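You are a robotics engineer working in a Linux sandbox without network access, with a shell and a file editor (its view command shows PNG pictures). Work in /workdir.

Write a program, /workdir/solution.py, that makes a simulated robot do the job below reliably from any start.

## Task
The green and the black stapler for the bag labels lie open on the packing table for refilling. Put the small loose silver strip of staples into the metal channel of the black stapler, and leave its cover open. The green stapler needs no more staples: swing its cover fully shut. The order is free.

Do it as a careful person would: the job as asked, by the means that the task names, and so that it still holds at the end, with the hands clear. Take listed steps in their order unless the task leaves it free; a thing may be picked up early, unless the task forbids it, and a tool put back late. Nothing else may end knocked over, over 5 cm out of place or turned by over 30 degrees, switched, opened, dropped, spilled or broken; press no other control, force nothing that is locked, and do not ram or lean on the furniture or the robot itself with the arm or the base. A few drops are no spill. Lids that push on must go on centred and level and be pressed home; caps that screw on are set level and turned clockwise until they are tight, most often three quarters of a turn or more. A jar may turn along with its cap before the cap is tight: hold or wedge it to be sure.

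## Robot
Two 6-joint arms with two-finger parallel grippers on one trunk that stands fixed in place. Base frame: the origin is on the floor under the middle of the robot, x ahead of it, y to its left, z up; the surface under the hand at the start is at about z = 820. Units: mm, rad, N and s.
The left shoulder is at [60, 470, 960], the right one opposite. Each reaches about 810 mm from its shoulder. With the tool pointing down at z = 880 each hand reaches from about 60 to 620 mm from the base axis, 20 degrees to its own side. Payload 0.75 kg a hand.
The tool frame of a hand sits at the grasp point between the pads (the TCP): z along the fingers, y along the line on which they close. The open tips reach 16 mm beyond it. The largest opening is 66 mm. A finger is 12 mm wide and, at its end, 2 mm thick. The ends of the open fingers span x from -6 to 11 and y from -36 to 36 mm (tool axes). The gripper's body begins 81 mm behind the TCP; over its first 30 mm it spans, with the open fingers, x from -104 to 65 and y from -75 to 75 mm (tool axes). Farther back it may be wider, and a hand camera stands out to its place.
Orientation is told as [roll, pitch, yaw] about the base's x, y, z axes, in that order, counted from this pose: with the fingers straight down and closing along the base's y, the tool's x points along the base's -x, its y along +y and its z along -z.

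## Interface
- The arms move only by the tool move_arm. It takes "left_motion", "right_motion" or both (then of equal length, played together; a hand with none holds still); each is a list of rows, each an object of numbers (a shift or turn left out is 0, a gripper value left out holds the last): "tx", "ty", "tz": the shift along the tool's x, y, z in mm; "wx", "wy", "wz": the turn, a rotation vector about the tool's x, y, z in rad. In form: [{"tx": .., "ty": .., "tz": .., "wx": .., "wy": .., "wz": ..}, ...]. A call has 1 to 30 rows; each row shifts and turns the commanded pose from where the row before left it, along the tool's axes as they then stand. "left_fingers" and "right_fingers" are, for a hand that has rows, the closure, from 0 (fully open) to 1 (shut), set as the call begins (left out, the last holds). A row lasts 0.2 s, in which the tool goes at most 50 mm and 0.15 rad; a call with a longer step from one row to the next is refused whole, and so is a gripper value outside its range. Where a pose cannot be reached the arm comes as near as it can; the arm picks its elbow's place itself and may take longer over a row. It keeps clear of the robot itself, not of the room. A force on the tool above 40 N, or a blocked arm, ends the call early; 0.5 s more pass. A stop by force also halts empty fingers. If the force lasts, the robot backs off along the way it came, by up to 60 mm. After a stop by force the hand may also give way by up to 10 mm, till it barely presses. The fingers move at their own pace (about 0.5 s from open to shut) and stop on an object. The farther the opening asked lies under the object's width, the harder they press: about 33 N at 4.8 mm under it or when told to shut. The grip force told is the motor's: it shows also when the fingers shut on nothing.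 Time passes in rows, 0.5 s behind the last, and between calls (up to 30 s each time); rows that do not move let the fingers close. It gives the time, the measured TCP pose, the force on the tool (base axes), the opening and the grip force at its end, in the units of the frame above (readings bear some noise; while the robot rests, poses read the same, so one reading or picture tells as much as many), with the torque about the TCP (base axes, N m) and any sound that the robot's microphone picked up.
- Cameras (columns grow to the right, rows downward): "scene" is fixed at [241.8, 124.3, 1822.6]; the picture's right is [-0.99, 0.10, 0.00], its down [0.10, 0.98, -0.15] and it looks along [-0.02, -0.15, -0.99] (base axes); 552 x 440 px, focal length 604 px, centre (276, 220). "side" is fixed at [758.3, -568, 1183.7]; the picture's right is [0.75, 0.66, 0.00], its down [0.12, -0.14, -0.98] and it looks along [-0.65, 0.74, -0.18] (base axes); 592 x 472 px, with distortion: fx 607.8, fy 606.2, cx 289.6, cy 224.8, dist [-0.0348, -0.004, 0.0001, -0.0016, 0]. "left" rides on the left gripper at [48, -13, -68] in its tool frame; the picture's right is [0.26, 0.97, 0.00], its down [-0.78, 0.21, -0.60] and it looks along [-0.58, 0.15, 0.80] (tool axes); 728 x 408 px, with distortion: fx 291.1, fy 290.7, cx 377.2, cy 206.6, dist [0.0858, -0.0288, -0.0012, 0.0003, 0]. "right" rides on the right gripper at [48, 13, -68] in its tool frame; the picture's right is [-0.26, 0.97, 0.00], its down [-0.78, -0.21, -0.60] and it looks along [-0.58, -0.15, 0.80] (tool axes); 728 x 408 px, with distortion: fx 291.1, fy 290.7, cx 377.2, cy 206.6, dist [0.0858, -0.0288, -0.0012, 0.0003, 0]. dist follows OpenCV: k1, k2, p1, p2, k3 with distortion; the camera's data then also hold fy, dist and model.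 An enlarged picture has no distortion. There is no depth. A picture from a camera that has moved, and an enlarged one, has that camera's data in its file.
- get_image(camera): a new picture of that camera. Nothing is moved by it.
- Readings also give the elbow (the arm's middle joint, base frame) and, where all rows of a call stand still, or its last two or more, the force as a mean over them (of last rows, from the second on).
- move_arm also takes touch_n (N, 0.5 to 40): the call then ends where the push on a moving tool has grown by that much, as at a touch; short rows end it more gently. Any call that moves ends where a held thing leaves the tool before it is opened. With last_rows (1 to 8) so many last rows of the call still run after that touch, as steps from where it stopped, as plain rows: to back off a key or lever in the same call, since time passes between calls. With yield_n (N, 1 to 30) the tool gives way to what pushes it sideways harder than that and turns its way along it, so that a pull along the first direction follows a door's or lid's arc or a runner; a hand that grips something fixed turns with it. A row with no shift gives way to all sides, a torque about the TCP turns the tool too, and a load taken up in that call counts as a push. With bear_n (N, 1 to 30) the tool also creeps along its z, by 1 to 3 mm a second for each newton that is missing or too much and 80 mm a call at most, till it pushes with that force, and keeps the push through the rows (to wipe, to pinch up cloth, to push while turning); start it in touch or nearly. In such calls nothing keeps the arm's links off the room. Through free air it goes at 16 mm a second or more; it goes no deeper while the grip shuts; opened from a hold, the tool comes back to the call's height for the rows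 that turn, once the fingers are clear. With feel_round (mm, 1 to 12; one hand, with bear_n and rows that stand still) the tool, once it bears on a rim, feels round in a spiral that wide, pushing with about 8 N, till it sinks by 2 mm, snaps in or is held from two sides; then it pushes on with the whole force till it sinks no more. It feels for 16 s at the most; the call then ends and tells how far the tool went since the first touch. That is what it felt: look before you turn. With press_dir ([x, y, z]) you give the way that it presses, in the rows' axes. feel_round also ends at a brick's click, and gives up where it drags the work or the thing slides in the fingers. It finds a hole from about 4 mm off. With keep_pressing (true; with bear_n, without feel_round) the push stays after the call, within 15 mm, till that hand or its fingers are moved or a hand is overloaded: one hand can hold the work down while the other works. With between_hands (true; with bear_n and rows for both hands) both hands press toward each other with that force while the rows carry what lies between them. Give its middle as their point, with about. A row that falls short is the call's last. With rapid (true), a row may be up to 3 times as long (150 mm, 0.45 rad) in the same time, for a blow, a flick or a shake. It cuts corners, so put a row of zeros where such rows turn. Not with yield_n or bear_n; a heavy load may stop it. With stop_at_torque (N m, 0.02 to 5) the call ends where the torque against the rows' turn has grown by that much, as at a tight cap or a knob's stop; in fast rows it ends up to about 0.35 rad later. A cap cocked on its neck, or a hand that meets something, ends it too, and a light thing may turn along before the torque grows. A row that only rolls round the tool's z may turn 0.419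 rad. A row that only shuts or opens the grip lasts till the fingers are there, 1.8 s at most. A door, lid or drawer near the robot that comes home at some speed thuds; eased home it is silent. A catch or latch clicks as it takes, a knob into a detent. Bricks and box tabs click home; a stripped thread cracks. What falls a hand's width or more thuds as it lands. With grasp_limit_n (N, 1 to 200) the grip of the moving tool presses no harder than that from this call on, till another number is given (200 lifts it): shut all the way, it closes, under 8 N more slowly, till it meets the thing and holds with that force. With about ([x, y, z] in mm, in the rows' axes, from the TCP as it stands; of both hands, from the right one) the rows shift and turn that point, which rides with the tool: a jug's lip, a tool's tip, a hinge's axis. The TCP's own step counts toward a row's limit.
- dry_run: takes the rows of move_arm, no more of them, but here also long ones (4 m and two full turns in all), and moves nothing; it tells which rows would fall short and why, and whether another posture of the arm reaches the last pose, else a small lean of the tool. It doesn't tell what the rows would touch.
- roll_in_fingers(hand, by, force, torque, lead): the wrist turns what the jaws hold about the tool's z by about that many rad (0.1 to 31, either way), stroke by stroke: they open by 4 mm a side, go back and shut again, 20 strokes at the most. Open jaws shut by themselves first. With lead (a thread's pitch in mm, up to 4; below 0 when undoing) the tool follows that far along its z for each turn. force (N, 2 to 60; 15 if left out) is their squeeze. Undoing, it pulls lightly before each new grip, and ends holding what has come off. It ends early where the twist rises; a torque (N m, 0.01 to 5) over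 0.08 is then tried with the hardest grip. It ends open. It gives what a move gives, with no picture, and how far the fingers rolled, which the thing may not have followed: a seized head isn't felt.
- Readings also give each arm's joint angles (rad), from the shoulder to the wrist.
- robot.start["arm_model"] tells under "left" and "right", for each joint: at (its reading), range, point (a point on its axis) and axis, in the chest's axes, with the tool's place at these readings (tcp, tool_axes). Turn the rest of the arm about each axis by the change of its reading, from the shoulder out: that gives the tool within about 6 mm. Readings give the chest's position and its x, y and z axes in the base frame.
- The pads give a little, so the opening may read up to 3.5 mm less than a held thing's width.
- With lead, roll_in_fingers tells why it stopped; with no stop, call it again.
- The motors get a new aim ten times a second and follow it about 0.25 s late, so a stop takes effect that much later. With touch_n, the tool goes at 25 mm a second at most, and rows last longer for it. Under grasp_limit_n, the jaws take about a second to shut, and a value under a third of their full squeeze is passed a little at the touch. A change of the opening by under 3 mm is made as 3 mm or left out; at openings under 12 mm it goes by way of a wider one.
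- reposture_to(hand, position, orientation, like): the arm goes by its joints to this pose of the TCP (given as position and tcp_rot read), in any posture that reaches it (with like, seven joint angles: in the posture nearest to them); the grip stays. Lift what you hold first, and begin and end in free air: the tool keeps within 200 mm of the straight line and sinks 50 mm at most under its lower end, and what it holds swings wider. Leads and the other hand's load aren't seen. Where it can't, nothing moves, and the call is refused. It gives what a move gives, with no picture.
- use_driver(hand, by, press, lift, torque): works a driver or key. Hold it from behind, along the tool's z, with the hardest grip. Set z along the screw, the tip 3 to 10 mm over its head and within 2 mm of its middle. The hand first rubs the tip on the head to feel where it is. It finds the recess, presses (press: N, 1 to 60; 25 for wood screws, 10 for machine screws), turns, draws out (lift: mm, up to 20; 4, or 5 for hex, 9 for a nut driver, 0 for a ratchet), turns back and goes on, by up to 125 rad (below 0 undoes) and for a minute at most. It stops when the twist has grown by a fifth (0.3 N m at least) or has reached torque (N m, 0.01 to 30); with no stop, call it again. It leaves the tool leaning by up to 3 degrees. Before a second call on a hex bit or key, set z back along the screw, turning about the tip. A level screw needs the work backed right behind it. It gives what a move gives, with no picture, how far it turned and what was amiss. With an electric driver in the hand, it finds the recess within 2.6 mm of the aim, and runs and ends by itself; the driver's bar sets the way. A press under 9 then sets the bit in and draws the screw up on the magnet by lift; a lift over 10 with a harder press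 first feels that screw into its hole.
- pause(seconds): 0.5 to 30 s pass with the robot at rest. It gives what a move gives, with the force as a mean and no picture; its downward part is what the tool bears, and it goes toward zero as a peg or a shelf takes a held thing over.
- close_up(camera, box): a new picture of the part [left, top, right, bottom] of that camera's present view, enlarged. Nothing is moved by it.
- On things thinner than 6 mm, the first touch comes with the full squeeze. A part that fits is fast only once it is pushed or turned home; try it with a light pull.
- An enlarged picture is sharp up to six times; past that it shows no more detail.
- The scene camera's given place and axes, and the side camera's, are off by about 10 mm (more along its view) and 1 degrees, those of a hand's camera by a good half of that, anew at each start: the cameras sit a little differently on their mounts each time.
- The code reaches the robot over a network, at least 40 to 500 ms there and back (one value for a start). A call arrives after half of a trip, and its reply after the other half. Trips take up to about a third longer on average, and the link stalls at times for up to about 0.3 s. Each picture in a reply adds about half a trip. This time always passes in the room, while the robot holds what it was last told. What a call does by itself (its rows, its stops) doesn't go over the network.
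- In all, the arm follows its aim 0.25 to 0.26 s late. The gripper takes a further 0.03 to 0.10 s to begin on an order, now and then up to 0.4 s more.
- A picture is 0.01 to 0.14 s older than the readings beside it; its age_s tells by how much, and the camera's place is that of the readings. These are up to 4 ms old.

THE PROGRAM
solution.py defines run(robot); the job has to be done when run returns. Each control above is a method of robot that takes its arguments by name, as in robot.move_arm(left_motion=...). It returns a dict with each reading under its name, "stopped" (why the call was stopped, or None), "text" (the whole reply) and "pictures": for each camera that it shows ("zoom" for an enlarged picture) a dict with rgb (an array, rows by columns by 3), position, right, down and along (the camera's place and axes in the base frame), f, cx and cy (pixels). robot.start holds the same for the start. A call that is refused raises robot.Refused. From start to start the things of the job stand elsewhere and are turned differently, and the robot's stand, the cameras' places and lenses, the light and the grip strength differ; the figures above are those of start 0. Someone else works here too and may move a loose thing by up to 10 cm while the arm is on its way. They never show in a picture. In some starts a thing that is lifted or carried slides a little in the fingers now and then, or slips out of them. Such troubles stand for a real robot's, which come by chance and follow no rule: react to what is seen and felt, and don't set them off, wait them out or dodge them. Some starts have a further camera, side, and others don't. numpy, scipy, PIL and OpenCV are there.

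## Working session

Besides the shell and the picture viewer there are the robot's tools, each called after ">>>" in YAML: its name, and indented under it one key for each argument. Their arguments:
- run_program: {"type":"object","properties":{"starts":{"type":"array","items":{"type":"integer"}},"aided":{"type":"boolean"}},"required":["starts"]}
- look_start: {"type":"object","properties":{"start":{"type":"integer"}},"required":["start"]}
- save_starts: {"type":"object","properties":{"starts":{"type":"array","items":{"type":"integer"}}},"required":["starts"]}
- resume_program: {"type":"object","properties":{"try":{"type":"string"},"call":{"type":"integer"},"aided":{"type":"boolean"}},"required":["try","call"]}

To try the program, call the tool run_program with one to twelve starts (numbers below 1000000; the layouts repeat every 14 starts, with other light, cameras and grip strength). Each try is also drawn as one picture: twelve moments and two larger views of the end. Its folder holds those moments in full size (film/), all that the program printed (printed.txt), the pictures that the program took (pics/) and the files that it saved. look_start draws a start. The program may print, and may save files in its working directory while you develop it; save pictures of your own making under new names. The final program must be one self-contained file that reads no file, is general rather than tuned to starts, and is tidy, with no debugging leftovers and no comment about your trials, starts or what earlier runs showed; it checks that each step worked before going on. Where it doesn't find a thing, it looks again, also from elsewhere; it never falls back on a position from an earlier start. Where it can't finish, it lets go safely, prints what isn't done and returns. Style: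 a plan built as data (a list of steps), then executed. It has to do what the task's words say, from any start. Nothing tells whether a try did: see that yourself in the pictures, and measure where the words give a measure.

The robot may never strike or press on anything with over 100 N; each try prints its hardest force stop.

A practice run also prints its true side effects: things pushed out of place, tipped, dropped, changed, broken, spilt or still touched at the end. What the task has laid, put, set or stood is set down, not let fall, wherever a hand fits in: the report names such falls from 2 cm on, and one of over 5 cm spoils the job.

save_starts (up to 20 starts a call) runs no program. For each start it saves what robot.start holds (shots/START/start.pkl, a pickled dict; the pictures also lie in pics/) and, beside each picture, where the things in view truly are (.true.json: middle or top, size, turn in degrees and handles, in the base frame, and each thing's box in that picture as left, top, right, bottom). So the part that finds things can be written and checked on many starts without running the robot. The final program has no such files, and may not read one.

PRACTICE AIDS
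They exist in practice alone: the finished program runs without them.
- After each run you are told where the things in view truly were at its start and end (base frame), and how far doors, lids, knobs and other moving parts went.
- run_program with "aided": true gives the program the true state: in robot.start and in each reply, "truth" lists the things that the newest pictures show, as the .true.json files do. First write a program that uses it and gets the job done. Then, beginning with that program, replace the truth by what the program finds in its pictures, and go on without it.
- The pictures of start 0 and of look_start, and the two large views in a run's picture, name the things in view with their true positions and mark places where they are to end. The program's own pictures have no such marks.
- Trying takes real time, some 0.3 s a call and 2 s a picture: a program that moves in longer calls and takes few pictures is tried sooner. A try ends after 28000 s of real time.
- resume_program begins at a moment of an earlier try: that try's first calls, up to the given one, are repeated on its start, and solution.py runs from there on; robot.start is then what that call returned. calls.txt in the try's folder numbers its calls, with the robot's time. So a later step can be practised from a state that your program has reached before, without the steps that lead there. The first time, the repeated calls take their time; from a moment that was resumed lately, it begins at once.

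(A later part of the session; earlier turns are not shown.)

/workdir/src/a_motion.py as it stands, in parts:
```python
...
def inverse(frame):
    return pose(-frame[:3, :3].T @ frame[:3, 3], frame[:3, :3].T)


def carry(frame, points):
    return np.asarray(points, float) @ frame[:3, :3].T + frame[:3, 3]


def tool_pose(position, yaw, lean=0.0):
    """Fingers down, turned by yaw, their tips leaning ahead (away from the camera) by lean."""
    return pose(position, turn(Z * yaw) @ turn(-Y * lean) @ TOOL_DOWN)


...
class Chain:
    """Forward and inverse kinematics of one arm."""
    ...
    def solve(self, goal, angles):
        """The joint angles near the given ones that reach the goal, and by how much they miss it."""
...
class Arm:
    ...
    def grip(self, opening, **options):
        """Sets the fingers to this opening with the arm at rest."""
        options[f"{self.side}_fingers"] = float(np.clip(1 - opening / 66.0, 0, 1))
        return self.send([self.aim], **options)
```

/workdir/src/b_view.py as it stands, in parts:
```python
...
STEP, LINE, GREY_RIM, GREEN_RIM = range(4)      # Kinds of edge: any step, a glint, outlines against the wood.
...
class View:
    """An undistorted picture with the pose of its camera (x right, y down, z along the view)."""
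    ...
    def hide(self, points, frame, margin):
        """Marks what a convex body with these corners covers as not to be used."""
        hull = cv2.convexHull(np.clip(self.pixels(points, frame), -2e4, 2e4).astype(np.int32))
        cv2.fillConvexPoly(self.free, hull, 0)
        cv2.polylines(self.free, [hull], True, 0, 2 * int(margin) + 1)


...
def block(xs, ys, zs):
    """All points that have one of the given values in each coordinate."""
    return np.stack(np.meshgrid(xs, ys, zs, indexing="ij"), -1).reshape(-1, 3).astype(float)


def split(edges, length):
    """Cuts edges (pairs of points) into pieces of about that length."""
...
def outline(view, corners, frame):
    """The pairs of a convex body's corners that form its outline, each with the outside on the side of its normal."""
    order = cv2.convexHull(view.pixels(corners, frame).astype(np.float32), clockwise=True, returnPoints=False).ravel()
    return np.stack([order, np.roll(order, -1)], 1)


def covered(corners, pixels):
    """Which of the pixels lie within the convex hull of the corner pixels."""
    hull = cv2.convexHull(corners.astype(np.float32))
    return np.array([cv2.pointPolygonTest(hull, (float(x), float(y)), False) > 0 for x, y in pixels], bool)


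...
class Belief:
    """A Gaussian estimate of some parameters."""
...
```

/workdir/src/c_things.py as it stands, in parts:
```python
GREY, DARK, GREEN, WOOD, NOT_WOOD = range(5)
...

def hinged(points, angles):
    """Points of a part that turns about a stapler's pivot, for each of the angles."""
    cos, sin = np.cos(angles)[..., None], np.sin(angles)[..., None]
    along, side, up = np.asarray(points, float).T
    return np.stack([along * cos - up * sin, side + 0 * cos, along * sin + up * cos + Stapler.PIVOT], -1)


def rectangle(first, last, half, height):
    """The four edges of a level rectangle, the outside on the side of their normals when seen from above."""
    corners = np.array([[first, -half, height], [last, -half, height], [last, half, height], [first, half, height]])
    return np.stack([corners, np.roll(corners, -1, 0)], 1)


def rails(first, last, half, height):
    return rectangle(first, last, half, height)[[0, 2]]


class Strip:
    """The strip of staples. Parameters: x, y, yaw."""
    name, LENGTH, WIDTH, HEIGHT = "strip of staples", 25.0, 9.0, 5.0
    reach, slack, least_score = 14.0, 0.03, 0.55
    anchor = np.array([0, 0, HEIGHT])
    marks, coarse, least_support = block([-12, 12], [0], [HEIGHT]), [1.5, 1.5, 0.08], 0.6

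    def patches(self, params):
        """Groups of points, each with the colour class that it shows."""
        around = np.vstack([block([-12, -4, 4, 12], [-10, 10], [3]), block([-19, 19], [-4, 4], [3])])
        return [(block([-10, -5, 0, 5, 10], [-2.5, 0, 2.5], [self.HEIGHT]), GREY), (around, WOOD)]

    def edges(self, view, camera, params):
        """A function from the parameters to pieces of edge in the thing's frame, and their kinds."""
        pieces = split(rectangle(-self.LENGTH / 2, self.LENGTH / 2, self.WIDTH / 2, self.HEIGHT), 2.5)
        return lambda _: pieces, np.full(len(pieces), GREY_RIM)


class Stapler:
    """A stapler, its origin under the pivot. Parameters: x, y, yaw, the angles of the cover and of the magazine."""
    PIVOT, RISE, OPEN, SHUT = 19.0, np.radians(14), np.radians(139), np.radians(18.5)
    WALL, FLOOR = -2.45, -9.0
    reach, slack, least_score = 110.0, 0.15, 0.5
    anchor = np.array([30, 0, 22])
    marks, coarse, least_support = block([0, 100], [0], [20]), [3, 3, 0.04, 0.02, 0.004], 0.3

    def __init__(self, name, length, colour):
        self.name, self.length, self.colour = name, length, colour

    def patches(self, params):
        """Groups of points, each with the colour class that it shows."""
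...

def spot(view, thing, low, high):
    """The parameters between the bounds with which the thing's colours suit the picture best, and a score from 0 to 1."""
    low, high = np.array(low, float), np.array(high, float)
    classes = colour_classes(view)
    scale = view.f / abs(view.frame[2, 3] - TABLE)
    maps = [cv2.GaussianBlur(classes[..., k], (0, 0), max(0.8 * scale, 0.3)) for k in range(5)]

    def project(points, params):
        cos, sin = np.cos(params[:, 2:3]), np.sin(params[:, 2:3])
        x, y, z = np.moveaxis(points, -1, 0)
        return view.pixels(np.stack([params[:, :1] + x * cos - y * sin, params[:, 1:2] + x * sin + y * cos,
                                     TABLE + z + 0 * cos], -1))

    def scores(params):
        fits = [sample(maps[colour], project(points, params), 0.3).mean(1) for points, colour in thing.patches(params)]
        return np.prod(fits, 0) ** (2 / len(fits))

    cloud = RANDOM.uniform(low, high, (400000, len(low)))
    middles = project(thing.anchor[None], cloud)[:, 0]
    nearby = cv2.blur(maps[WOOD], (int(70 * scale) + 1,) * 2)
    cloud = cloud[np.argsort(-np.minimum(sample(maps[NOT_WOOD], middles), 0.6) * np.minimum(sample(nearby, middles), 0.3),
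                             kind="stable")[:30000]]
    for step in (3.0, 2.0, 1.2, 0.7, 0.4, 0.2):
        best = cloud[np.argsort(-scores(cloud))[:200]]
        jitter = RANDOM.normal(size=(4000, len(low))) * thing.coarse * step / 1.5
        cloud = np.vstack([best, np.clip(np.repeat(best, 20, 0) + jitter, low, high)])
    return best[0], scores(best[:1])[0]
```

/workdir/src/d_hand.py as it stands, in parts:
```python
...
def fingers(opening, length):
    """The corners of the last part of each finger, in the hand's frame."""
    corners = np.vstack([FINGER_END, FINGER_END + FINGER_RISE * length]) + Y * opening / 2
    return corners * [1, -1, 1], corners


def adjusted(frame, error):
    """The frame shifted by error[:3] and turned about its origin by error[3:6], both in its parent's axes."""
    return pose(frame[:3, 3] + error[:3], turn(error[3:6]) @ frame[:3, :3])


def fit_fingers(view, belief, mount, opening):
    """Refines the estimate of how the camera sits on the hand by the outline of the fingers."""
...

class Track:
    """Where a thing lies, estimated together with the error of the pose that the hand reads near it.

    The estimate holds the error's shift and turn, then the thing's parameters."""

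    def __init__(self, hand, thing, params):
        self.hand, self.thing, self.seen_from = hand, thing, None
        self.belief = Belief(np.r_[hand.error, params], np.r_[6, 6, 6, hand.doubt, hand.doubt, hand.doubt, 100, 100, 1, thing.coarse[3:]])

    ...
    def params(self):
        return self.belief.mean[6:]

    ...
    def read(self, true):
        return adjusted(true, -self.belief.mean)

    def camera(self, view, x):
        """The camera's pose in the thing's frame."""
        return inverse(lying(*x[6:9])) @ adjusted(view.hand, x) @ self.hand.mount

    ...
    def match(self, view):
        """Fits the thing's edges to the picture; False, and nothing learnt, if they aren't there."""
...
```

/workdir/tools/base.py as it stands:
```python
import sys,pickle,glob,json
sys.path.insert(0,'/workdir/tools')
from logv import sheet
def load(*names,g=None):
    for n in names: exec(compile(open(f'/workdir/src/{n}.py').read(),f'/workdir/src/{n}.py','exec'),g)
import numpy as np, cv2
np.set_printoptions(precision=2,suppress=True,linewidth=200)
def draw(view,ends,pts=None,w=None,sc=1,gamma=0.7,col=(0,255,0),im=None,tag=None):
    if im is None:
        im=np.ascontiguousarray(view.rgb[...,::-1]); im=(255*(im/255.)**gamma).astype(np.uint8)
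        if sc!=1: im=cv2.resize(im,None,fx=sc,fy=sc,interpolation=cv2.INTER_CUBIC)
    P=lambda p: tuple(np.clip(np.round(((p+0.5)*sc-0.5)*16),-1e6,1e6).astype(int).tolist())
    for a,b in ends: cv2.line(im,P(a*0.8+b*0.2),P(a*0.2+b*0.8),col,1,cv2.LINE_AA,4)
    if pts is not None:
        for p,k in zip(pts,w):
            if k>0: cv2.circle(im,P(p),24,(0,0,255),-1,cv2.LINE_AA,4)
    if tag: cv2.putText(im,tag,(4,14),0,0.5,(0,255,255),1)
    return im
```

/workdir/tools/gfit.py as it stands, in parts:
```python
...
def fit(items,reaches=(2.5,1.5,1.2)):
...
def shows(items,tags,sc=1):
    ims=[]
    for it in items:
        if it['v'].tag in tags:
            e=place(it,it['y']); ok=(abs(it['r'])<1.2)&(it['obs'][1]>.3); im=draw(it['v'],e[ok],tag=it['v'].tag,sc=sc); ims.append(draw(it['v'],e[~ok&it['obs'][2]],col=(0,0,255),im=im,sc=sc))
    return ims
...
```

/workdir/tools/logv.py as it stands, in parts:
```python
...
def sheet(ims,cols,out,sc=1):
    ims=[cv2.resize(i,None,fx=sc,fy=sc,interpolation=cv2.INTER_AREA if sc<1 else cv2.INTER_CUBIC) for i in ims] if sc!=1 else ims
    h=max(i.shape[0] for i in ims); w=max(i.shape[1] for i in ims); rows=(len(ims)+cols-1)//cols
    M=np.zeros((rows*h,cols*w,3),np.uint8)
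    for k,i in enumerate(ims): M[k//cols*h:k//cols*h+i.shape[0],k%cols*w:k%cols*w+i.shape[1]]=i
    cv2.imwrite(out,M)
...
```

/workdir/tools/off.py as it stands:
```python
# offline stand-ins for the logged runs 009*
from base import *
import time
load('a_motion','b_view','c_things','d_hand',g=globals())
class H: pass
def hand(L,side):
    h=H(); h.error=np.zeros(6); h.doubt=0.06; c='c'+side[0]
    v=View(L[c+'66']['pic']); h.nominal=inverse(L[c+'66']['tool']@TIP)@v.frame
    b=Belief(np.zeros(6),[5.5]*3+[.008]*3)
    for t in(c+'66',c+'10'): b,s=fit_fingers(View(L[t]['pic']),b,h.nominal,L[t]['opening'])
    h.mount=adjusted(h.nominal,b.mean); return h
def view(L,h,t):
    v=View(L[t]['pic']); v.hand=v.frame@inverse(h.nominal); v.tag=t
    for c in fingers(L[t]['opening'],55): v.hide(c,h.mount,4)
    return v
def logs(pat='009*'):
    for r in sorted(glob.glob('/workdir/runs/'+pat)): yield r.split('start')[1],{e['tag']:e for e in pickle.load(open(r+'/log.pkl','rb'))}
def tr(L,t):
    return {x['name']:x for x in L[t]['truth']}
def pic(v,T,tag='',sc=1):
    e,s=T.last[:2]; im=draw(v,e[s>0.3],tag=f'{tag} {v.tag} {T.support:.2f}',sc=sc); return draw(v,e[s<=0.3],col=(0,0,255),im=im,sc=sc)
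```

View /workdir/view/m.png

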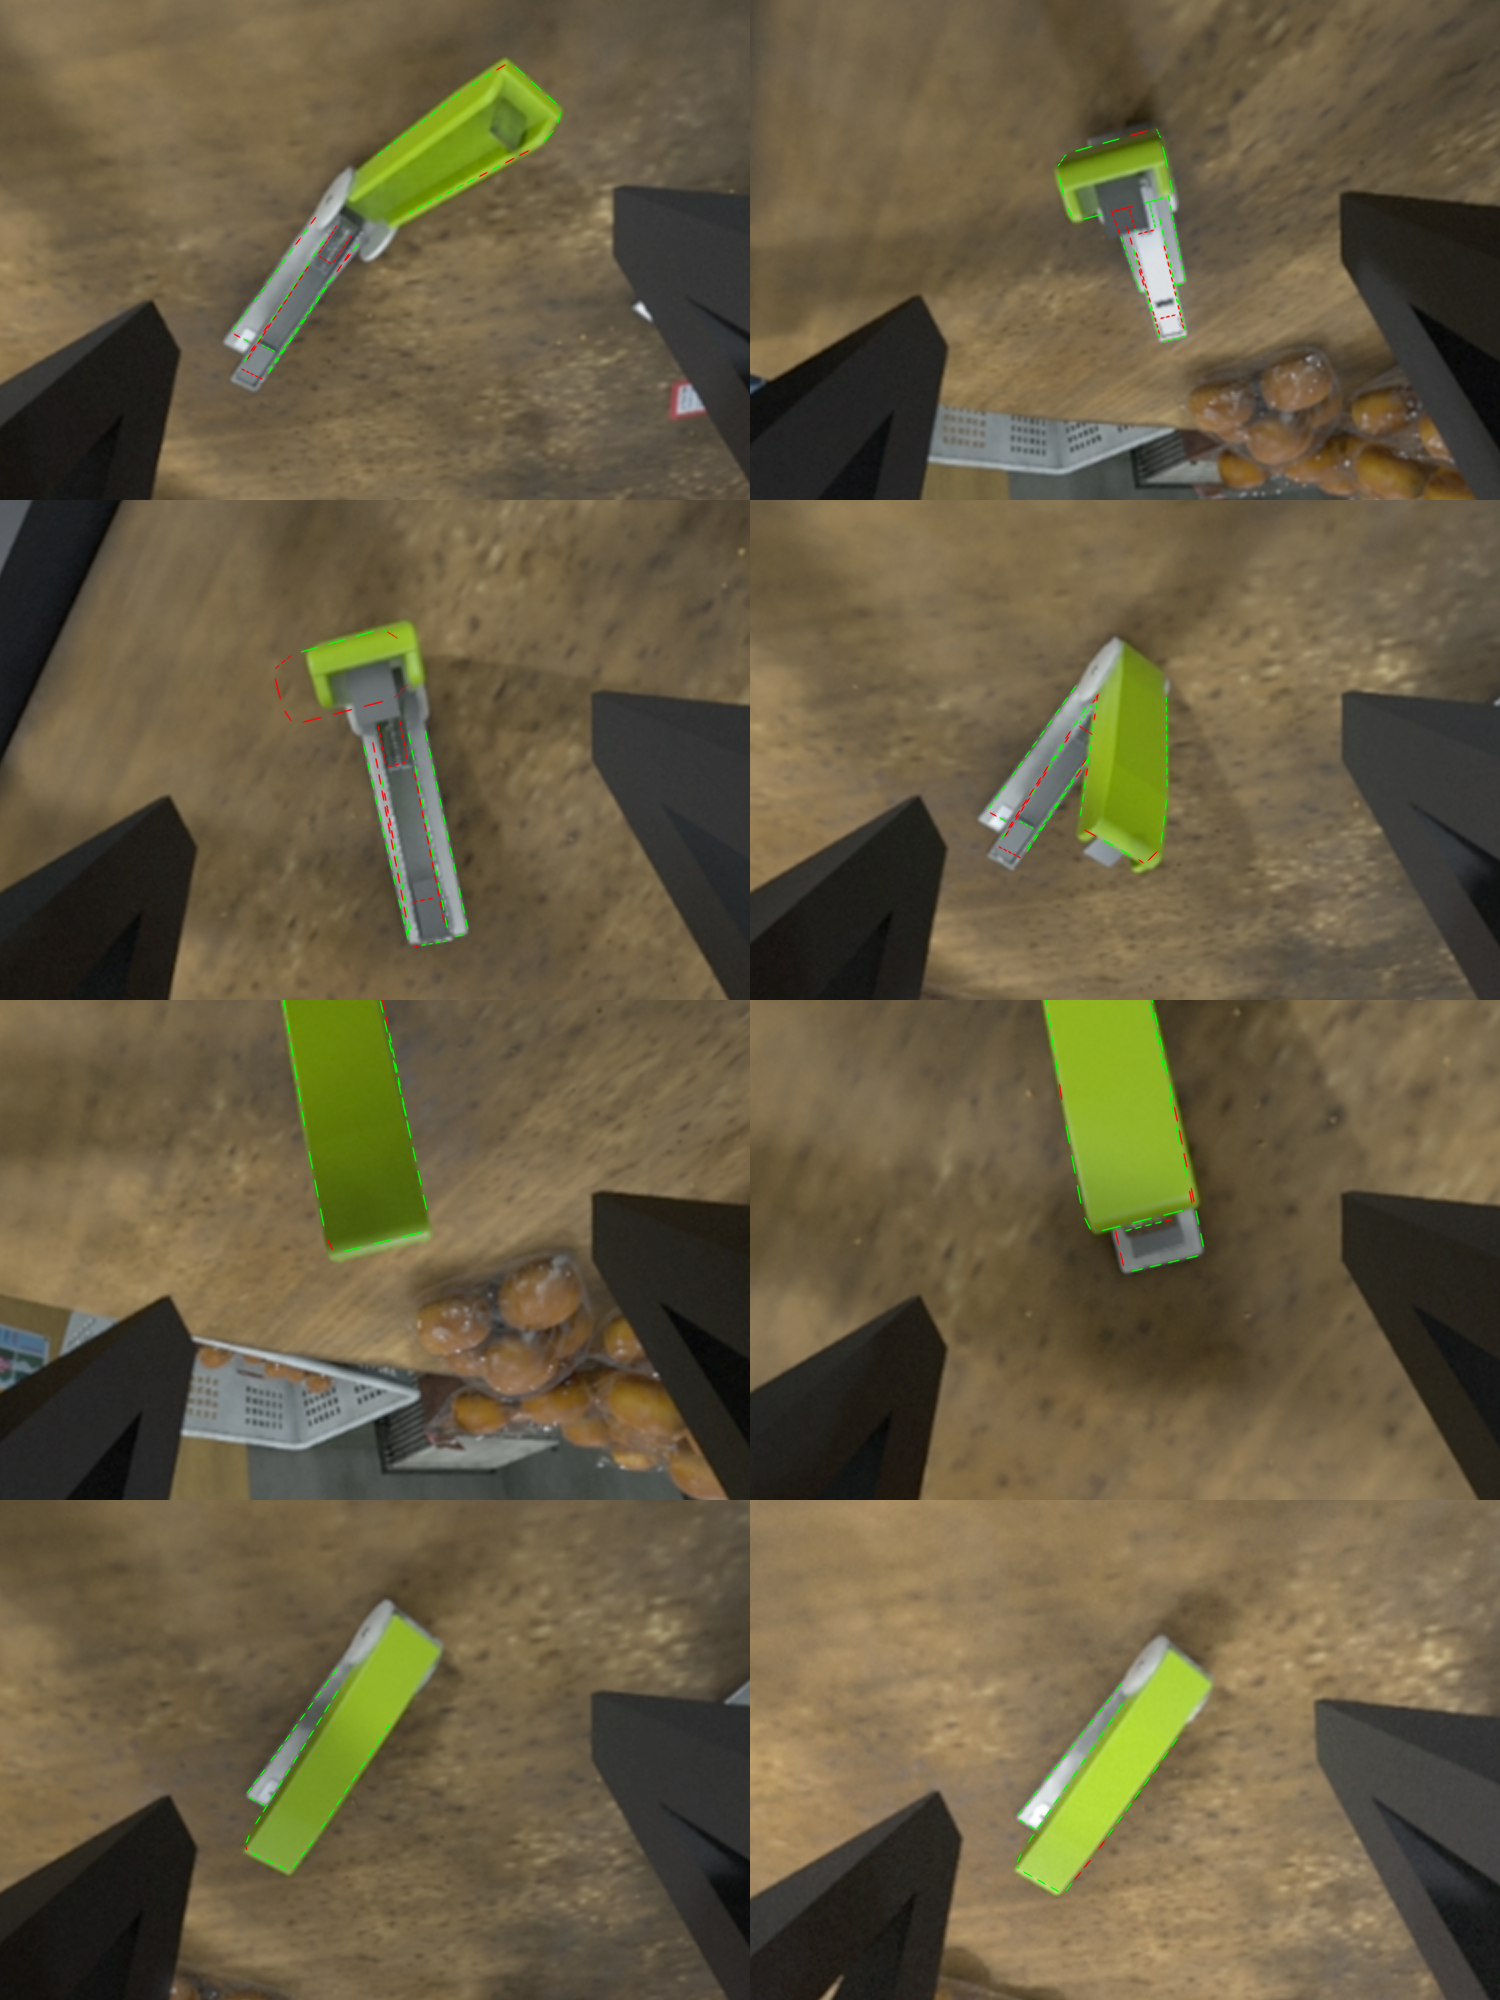

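```bash
cd /workdir/tools; cat > trk2.py <<'E'
from gfit import *
import gfit
def addgreen(items,Lg,verbose=True):
  for n,L in logs():
    h=hand(L,'right'); th=Stapler('g',Lg,GREEN); T=None
    for tag in ('g0o','cr66','g1o','g2o'):
        t=tr(L,tag) if tag!='cr66' else t
        c=t['green stapler cover']; p=np.r_[c['pivot'][:2],np.arctan2(c['axis'][1],c['axis'][0])+np.pi/2,np.radians(c['now']+14),th.RISE]
        if T is None: T=Track(h,th,p)
        d=np.array([40,40,.3,.001,0]); v=view(L,h,tag); v.tag=n+tag
        ok=T.spot(v,p-d,p+d) if tag!='cr66' else T.match(v)
        if verbose: print(v.tag,ok,f'{T.score:.2f} {T.support:.2f}',T.belief.mean[:3].round(1),np.degrees(T.belief.mean[3:6]).round(1),(T.params[:2]-p[:2]).round(1),np.degrees(T.params[2:]-p[2:]).round(1))
        cam=T.camera(v,T.belief.mean)
        if ok: items.append(dict(v=v,th=Stapler('g',Lg,GREEN),cam=cam,p=np.r_[T.params[:3],p[3:]],sd=[3,3,3,.03,.03,.03,.002]))
if __name__=='__main__':
    Stapler.G.update(ml=-5,bl=0); gfit.G0=np.array([Stapler.G[k] for k in keys],float)
    for i in range(3):
        items=[]; addgreen(items,105.3,i==2); fit(items,(4,3,2,1.5)); gfit.G0=np.array([Stapler.G[k] for k in keys],float)
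    ims=shows(items,['1g0o','1g1o','1g2o','3g0o','3g1o','3g2o'],2)
    sheet([im[60:560,450:1050] for im in ims],3,'/workdir/view/m.png')
E
time python3 trk2.py | grep -v '^[0-6] '
```

```text
cw=11.16, cw2=11.17, cb=-2.92, c1=-8.05, c2=-0.83, c2z=1.65, c3=-3.24, c3z=8.78, c4=-25.06, ct=11.99, ct0=13.17, ml=-6.30, bl=-0.39, bw=12.72, bz0=6.50, bz1=6.22, bz2=3.99, iw=6.15, iz=-2.52, ow=6.76, oz=-1.67, pl=31.41, pw=4.76, pz=-11.51, ll=-15.50, lz=-4.58
[0.19 0.22 0.39 0.7  0.49 0.62 0.49 0.48 0.96 0.45 0.48 0.39 0.59 0.09 0.49 0.62 0.66 0.05 0.4  0.05 0.38 0.32 0.08 0.43 0.64 0.93]
cw=11.42, cw2=10.91, cb=-2.92, c1=-8.49, c2=0.20, c2z=2.63, c3=-3.32, c3z=8.67, c4=-25.14, ct=11.78, ct0=13.60, ml=-6.64, bl=-0.01, bw=13.17, bz0=5.42, bz1=7.20, bz2=4.83, iw=6.13, iz=-2.62, ow=6.74, oz=-1.62, pl=31.43, pw=4.92, pz=-12.24, ll=-15.78, lz=-4.67
[0.18 0.23 0.39 0.73 0.44 0.52 0.55 0.5  0.97 0.45 0.49 0.38 0.59 0.08 0.51 0.64 0.68 0.05 0.39 0.04 0.37 0.31 0.07 0.42 0.66 0.94]
1g0o True 1.00 0.73 [-0.1  0.1  4.3] [ 2.7 -0.1  0.8] [3.6 3.3] [1.  0.  0.1]
1cr66 True 1.00 0.90 [-0.2  0.2  1.5] [ 1.6 -0.1  0.1] [ 2.4 -0.5] [ 0.5 -0.4 -0. ]
1g1o True 0.70 0.77 [-0.   0.2  1.2] [1.5 0.  0.3] [ 1.  -0.6] [0.8 0.2 0. ]
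1g2o True 0.99 0.98 [-0.   0.1  1.2] [ 1.6 -0.1  0.1] [ 3.4 -2.2] [0.6 0.9 0. ]
11g0o True 1.00 0.77 [-0.1  0.   3.3] [ 2.8 -0.8  0.7] [ 5.3 -3.8] [-2.   0.2  0.1]
11cr66 True 1.00 0.96 [0.  0.3 0.5] [ 2.1 -1.   0.7] [ 4.7 -5.7] [-1.7  0.1 -0.1]
11g1o True 0.71 0.75 [0.1 0.3 0. ] [ 1.8 -0.8  1. ] [ 3.1 -4.6] [-1.   0.4 -0. ]
11g2o True 1.00 1.00 [0.2 0.2 0.6] [ 1.9 -1.   0.8] [ 3.7 -4.5] [-1.4 -0.3  0. ]
3g0o True 0.97 0.67 [-0.  -0.  -2.2] [1.8 1.5 0.4] [7.  3.3] [ 2.9  0.4 -0.1]
3cr66 True 0.97 0.91 [0.2 0.2 1.5] [ 2.4  2.6 -0.4] [4.6 4.1] [ 2.  -0.4 -0. ]
3g1o True 0.68 0.68 [0.3 0.2 2.5] [ 2.7  2.5 -0.1] [5.3 3.1] [ 2.3  0.7 -0. ]
3g2o True 1.00 0.98 [0.3 0.1 2.5] [ 2.7  2.3 -0.3] [7.6 0. ] [2.7 0.7 0. ]
5g0o True 1.00 0.78 [-0.   0.   5.1] [ 1.5 -0.   0.2] [1.  9.1] [-2.2  0.5  0.1]
5cr66 True 1.00 0.87 [0.1 0.2 2.2] [-0.2  0.2  0.2] [-1.1  4.7] [-2.1 -0.   0. ]
5g1o True 0.72 0.76 [0.2 0.2 0.9] [-0.2  0.2  0.6] [-0.8  5.8] [-1.8 -0.2  0.1]
5g2o True 0.96 1.00 [0.2 0.1 1.3] [-0.1  0.   0.1] [1.1 4.5] [-2.   0.1  0. ]
8g0o True 1.00 0.78 [-0.   0.1 -3. ] [ 1.6 -2.4  0.6] [10.2 -8.8] [ 5.5 -0.8  0. ]
8cr66 True 1.00 0.87 [-0.3  0.1 -4.5] [ 1.3 -2.7  0.1] [ 10.3 -10.4] [ 4.9 -0.8 -0. ]
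8g1o True 0.68 0.68 [-0.2  0.2 -3.8] [ 1.6 -2.7 -0.3] [  6.9 -10.2] [ 4.8  1.3 -0. ]
8g2o True 0.91 0.98 [-0.4  0.2 -4.8] [ 1.7 -2.7  0.3] [  6.8 -11.2] [5.2 1.3 0. ]
9g0o True 1.00 0.67 [ 0.  -0.  -3.2] [0.5 1.5 0.1] [5.  5.6] [ 1.  -0.2  0. ]
9cr66 True 1.00 0.86 [ 0.2  0.2 -2.5] [0.3 1.9 0.1] [4.2 5. ] [ 1.  -0.2  0. ]
9g1o True 0.72 0.75 [ 0.3  0.2 -3.1] [0.4 1.8 0.1] [4.2 4.2] [1.1 0.2 0. ]
9g2o True 0.98 0.98 [ 0.3  0.1 -3. ] [ 0.5  1.6 -0.4] [6.5 2.1] [0.8 0.7 0. ]
cw=11.14, cw2=10.73, cb=-3.49, c1=-8.04, c2=0.52, c2z=2.98, c3=-3.41, c3z=8.87, c4=-25.12, ct=12.15, ct0=13.71, ml=-6.80, bl=-0.26, bw=13.38, bz0=4.21, bz1=7.44, bz2=5.43, iw=6.10, iz=-2.63, ow=6.70, oz=-1.58, pl=31.42, pw=4.99, pz=-12.16, ll=-16.90, lz=-5.16
[0.18 0.23 0.39 0.63 0.43 0.47 0.57 0.5  0.96 0.45 0.49 0.39 0.6  0.07 0.49 0.63 0.68 0.05 0.39 0.04 0.37 0.32 0.07 0.42 0.58 0.93]
real	0m59.593s
user	1m12.154s
sys	0m2.281s
```

View /workdir/view/m.png

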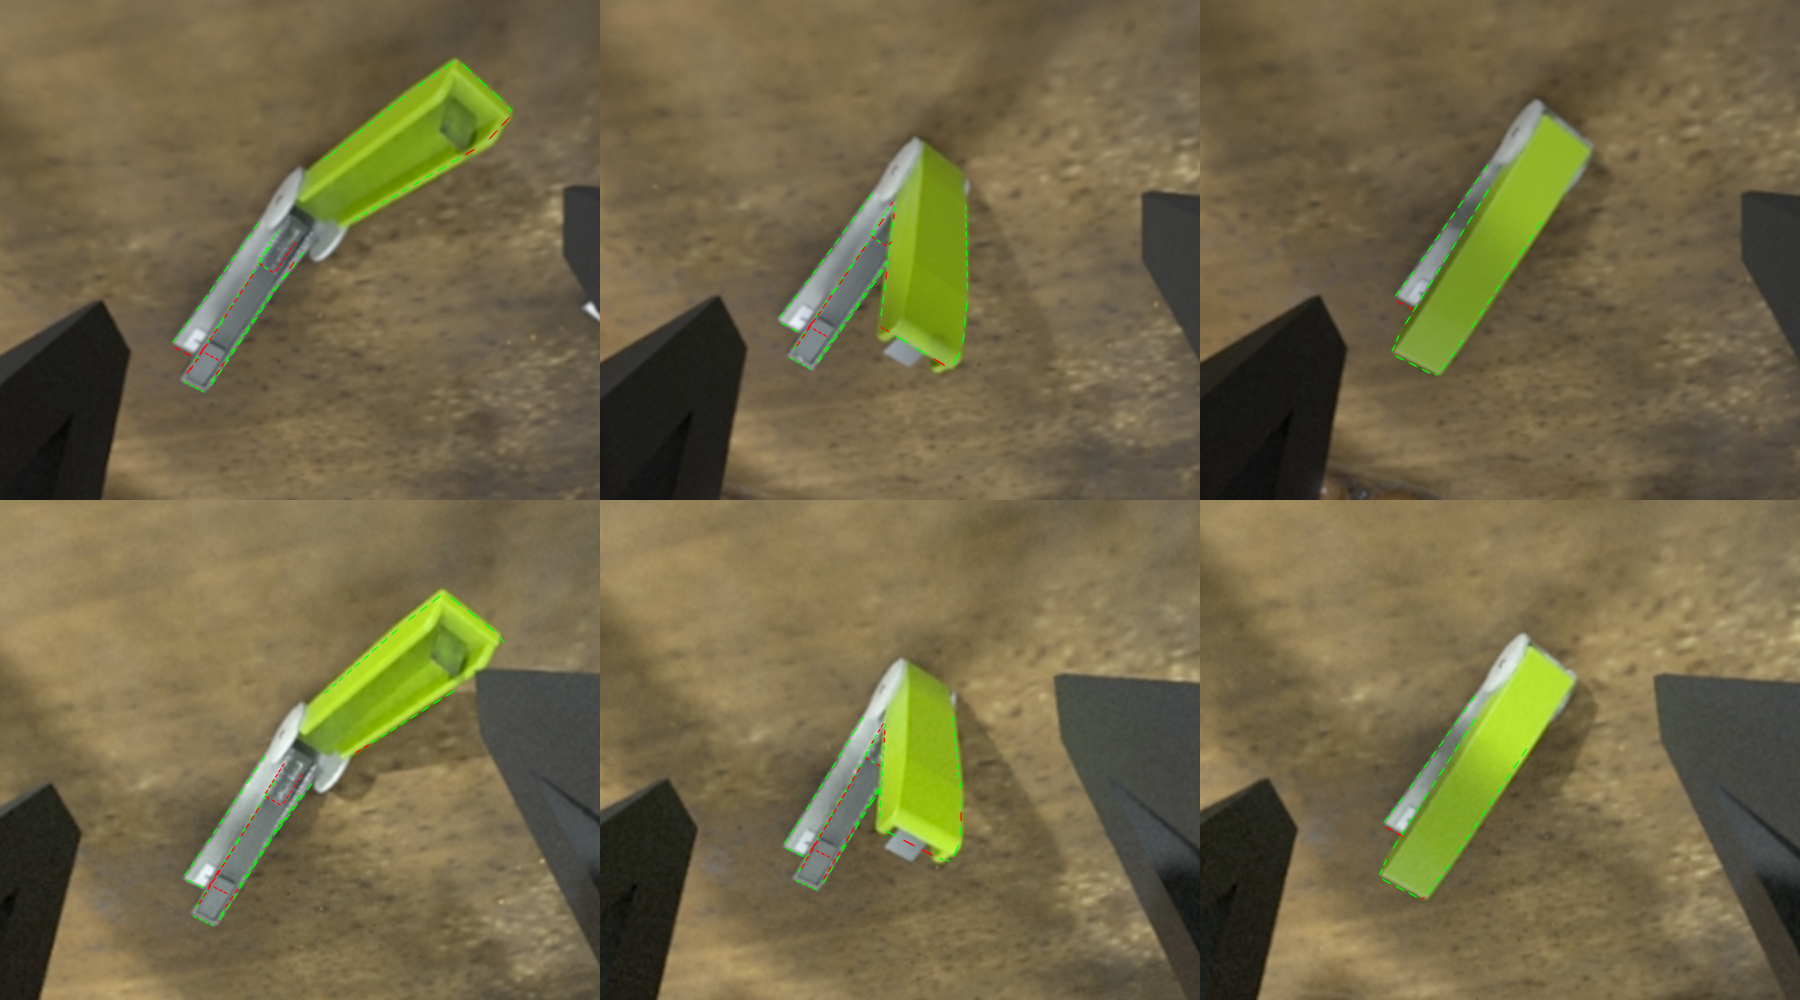

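```bash
cd /workdir; cp src/c_things.py old/c_things_G.py
python3 - <<'E'
p='src/c_things.py'; s=open(p).read()
a=s.index('def rectangle'); b=s.index('def spot(')
s=s[:a]+'''def rectangle(first, last, half, height):
    """The four edges of a level rectangle, the outside on the side of their normals when seen from above."""
    corners = np.array([[first, -half, height], [last, -half, height], [last, half, height], [first, half, height]])
    return np.stack([corners, np.roll(corners, -1, 0)], 1)


def mirrored(points):
    """The points of a thing's right side, followed by those of its left side in reverse order."""
    return np.vstack([points, np.array(points)[::-1] * [1, -1, 1]])


class Strip:
    """The strip of staples, its origin in the middle of its underside. Parameters: x, y, yaw."""
    name, LENGTH, WIDTH, HEIGHT = "strip of staples", 25.0, 9.0, 5.0
    corners = block([-LENGTH / 2, LENGTH / 2], [-WIDTH / 2, WIDTH / 2], [0, HEIGHT])
    rim = split(rectangle(-LENGTH / 2, LENGTH / 2, WIDTH / 2, HEIGHT), 2.5)
    anchor, marks = Z * HEIGHT, block([-12, 12], [0], [HEIGHT])
    coarse, slack, least_score, least_support = np.array([1.5, 1.5, 0.08]), 0.03, 0.55, 0.7

    def patches(self, params):
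        """Groups of points, each with the colour class that it shows."""
        around = np.vstack([block([-12, -4, 4, 12], [-10, 10], [3]), block([-19, 19], [-4, 4], [3])])
        return [(block([-10, -5, 0, 5, 10], [-2.5, 0, 2.5], [self.HEIGHT]), GREY), (around, WOOD)]

    def edges(self, view, camera, params):
        """A function from the parameters to pieces of edge in the thing's frame, and their kinds."""
        return lambda _: self.rim, np.full(len(self.rim), GREY_RIM)


class Stapler:
    """A stapler, its origin under the pivot. Parameters: x, y, yaw, the angles of the cover and of the magazine."""
    PIVOT, WALL, FLOOR = 19.0, -2.5, -9.0       # The pivot's height; the channel's heights over the pivot's line.
    RISE, OPEN, SHUT = np.radians([14, 139, 18.5])
    anchor, marks = np.array([30, 0, 22]), block([0, 100], [0], [20])
    coarse, slack, least_score, least_support = np.array([3, 3, 0.04, 0.06, 0.004]), 0.1, 0.5, 0.5

    def __init__(self, name, length, colour):
        self.name, self.length, self.colour = name, length, colour
        self.base = mirrored([[16, -12.4, 6.5], [length - 22, -12.4, 5.4], [length, -12.4, 3.9]])
        self.magazine = block([5, length - 6.8], [-6.9, 6.9], [self.WALL, -10.7])
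        self.cover = mirrored([[along, -11.2, up] for along, up in (
            (5, -2.7), (length - 7, -2.7), (length - 0.5, 2.3), (length - 2.5, 9), (length - 24, 12.5), (5, 13))])

    def body(self, params):
        """Points all over the stapler, in its frame."""
        spots = np.linspace(-13, self.length, 18)
        return np.vstack([block(spots, [-13, 13], [6]), block([-13, 0, 13], [-15, 15], [19, 31]),
                          hinged(block(spots[2:] - 7, [-7, 7], [self.WALL]), params[4]),
                          hinged(block(spots[2:], [-12, 0, 12], [-3, 13]), params[3])])

    def patches(self, params):
        """Groups of points, each with the colour class that it shows."""
        spots = np.linspace(18, self.length - 10, 7)
        metal = np.vstack([hinged(block(spots, [-3, 3], [-4]), self.RISE), block(spots, [-8, 8], [5])])
        around = np.vstack([block(spots, [-30, 30], [15]), block([self.length + 25], [-8, 8], [20])])
        cover = hinged(block(spots + 4, [-7, 7], [5]), params[:, 3])
        beside = hinged(np.vstack([block(spots[2:], [-24, 24], [5]), block([self.length + 14], [-6, 6], [5])]), params[:, 3])
        return [(metal, NOT_WOOD), (around, WOOD), (cover, self.colour), (beside, WOOD)]

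    def edges(self, view, camera, params):
        """A function from the parameters to pieces of edge in the thing's frame, and their kinds."""
        front = self.length - 6.8
        walls = rectangle(16, front, 6.85, self.WALL)
        cover, magazine = hinged(self.cover, params[3]), hinged(self.magazine, params[4])
        parts = [(None, split(np.stack([self.base[:-1], self.base[1:]], 1), 7), GREY_RIM, [cover, magazine]),
                 (3, split(self.cover[outline(view, cover, camera)], 7), GREEN_RIM if self.colour == GREEN else GREY_RIM, []),
                 (4, split(walls[[0, 2]], 7), STEP, [cover]),
                 (4, split(walls[[1]], 3), GREY_RIM, [cover]),
                 (4, split(rectangle(front - 15.5, front, 4.5, self.FLOOR + 5)[[3]], 3), STEP, [cover])]
        if view.f / np.linalg.norm(camera[:3, 3] - self.anchor) > 4:
            parts += [(4, split(rectangle(16, front - 3, 5.7, self.WALL)[[0, 2]], 4), LINE, [cover]),
                      (4, split(rectangle(12, 29.6, 4.4, -7)[:3], 3), LINE, [cover])]
        swung = lambda hinge, pieces, x: pieces if hinge is None else hinged(pieces, x[hinge])
        shown, kinds = [], []
        for hinge, pieces, kind, screens in parts:
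            middles = view.pixels(swung(hinge, pieces, params).mean(1), camera)
            seen = pieces[:, :, 0].min(1) > 11
            for screen in screens:
                seen &= ~covered(view.pixels(screen, camera), middles)
            shown.append((hinge, pieces[seen]))
            kinds += [kind] * seen.sum()
        return lambda x: np.concatenate([swung(hinge, pieces, x) for hinge, pieces in shown]), np.array(kinds)


'''+s[b:]
a=s.index('def hinged'); b=s.index('def rectangle')
s=s[:a]+'''def hinged(points, angle):
    """Points of a part that turns about a stapler's pivot, at that angle or at each of several."""
    cos, sin = np.cos(angle)[..., None], np.sin(angle)[..., None]
    along, side, up = np.moveaxis(points, -1, 0)
    return np.stack([along * cos - up * sin, side + 0 * cos, along * sin + up * cos + Stapler.PIVOT], -1)


'''+s[b:]
open(p,'w').write(s)

p='src/d_hand.py'; s=open(p).read()
a=s.index('class Track')
s=s[:a]+'''def clearance(points, frame, opening):
    """How far the nearest of the points lies from a hand at that pose (less than 0 inside it)."""
    x, y, z = carry(inverse(frame), points).T
    y, height = np.abs(y), -z
    finger = np.max([-height, (x - 5 - 0.25 * height) / 1.03, (-5 - 0.36 * height - x) / 1.06,
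                     (y - opening / 2 - 1.5 - 0.45 * height) / 1.1], 0)
    body = np.max([97 - height, x - 65, -104 - x, y - 75], 0)
    camera = np.max([72 - height, x - 80, 25 - x, y - 40], 0)
    return min(finger.min(), body.min(), camera.min())


class Hand(Arm):
    """An arm with its camera."""

    def __init__(self, robot, side):
        super().__init__(robot, side)
        self.nominal = inverse(self.pose) @ View(robot.start["pictures"][side]).frame
        self.mount, self.calibrated = self.nominal, False
        self.lens = View(robot.start["pictures"][side])
        self.error, self.doubt = np.zeros(6), 0.06

    def look(self, points=None, margin=10.0, masked=True):
        """A picture from the hand's camera, enlarged to the points (in the hand's frame) if there are any."""
        if points is None:
            view = View(self.robot.get_image(camera=self.side)["pictures"][self.side])
        else:
            pixels, size = self.lens.pixels(points, self.mount), self.lens.size
            low, high = np.clip(pixels.min(0) - margin, 0, size), np.clip(pixels.max(0) + margin, 0, size)
            half = size / 2 * np.clip(((high - low) / size).max(), 1 / 6, 1)
            middle = np.clip((low + high) / 2, half, size - half)
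            box = np.rint(np.r_[middle - half, middle + half]).astype(int).tolist()
            view = View(self.robot.close_up(camera=self.side, box=box)["pictures"]["zoom"])
        view.hand = view.frame @ inverse(self.nominal)
        if masked:
            for corners in fingers(self.opening, 55):
                view.hide(corners, self.mount, 1.2 * view.f / self.lens.f + 1)
        return view

    def calibrate(self):
        """Finds how the camera sits on the hand from pictures of the fingers at two openings."""
        belief, good = Belief(np.zeros(6), [5.5] * 3 + [0.008] * 3), True
        for opening in (10.0, 66.0):
            self.grip(opening)
            view = self.look(np.vstack(fingers(opening, 8)), 50, masked=False)
            belief, support = fit_fingers(view, belief, self.nominal, self.opening)
            good &= np.nansum(support) > 0.6 * len(support)
        if good:
            self.mount, self.calibrated = adjusted(self.nominal, belief.mean), True

    def aimed(self, point, yaw, lean, distance):
        """The hand's pose from which the camera sees the point at that distance, just above the fingertips."""
        frame = tool_pose((0, 0, 0), yaw, lean)
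        ray = X * 14 - self.mount[:3, 3]
        frame[:3, 3] = point - carry(frame, self.mount[:3, 3] + ray * distance / np.linalg.norm(ray))
        return frame

    def ease(self, goal):
        """How far the elbow stays bent at that pose; 0 where the arm can't take it."""
        seed = self.chain.zero.copy()
        seed[[0, 5]] = self.angles[0], self.angles[0] - np.arctan2(-goal[1, 0], -goal[0, 0]) * self.chain.roll_sign
        angles, miss = self.chain.solve(goal, seed)
        inside = (angles > self.chain.range[:, 0] + 0.08) & (angles < self.chain.range[:, 1] - 0.08)
        return angles[2] if miss < 1 and inside.all() else 0.0


'''+s[a:]
open(p,'w').write(s)
E
python3 - <<'E'
import sys; sys.path.insert(0,'/workdir/tools')
from base import *
load('a_motion',g=globals())
st=pickle.load(open('/workdir/shots/0/start.pkl','rb'))
for side in('left','right'):
    c=Chain(st,side); print(c.zero,c.range.T)
    for yaw in(-2.4,-1.6,-.8,0,.8,1.6,2.4):
        a=c.zero
        for y in np.linspace(0,yaw,8): a,m=c.solve(tool_pose([350,150 if side=='left' else -200,830],y),a)
        print(yaw,a,round(m,2))
E
```

```text
[1.06 0.37 0.86 0.   1.92 1.06] [[-3.05 -1.82  0.03 -3.05 -1.83 -3.05]
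 [ 3.05  1.22  3.11  3.05  2.2   3.05]]
-2.4 [ 0.83  0.43  1.71 -0.    1.   -1.57] 0.0
-1.6 [ 0.83  0.43  1.71 -0.    1.   -0.77] 0.0
-0.8 [ 0.83  0.43  1.71 -0.    1.    0.03] 0.0
0 [0.83 0.43 1.71 0.   1.   0.83] 0.0
0.8 [0.83 0.43 1.71 0.   1.   1.63] 0.0
1.6 [0.83 0.43 1.71 0.   1.   2.43] 0.0
2.4 [ 0.83  0.43  1.71 -0.    1.    3.23] 0.0
[0.86 0.04 1.18 0.   1.93 0.86] [[-3.05 -1.82  0.03 -3.05 -1.83 -3.05]
 [ 3.05  1.22  3.11  3.05  2.2   3.05]]
-2.4 [ 0.75  0.34  1.87 -0.    0.93  3.15] 0.0
-1.6 [0.75 0.34 1.87 0.   0.93 2.35] 0.0
-0.8 [0.75 0.34 1.87 0.   0.94 1.55] 0.0
0 [0.75 0.34 1.87 0.   0.94 0.75] 0.0
0.8 [ 0.75  0.34  1.87 -0.    0.94 -0.05] 0.0
1.6 [ 0.75  0.34  1.87 -0.    0.94 -0.85] 0.0
2.4 [ 0.75  0.34  1.87 -0.    0.94 -1.65] 0.0
```

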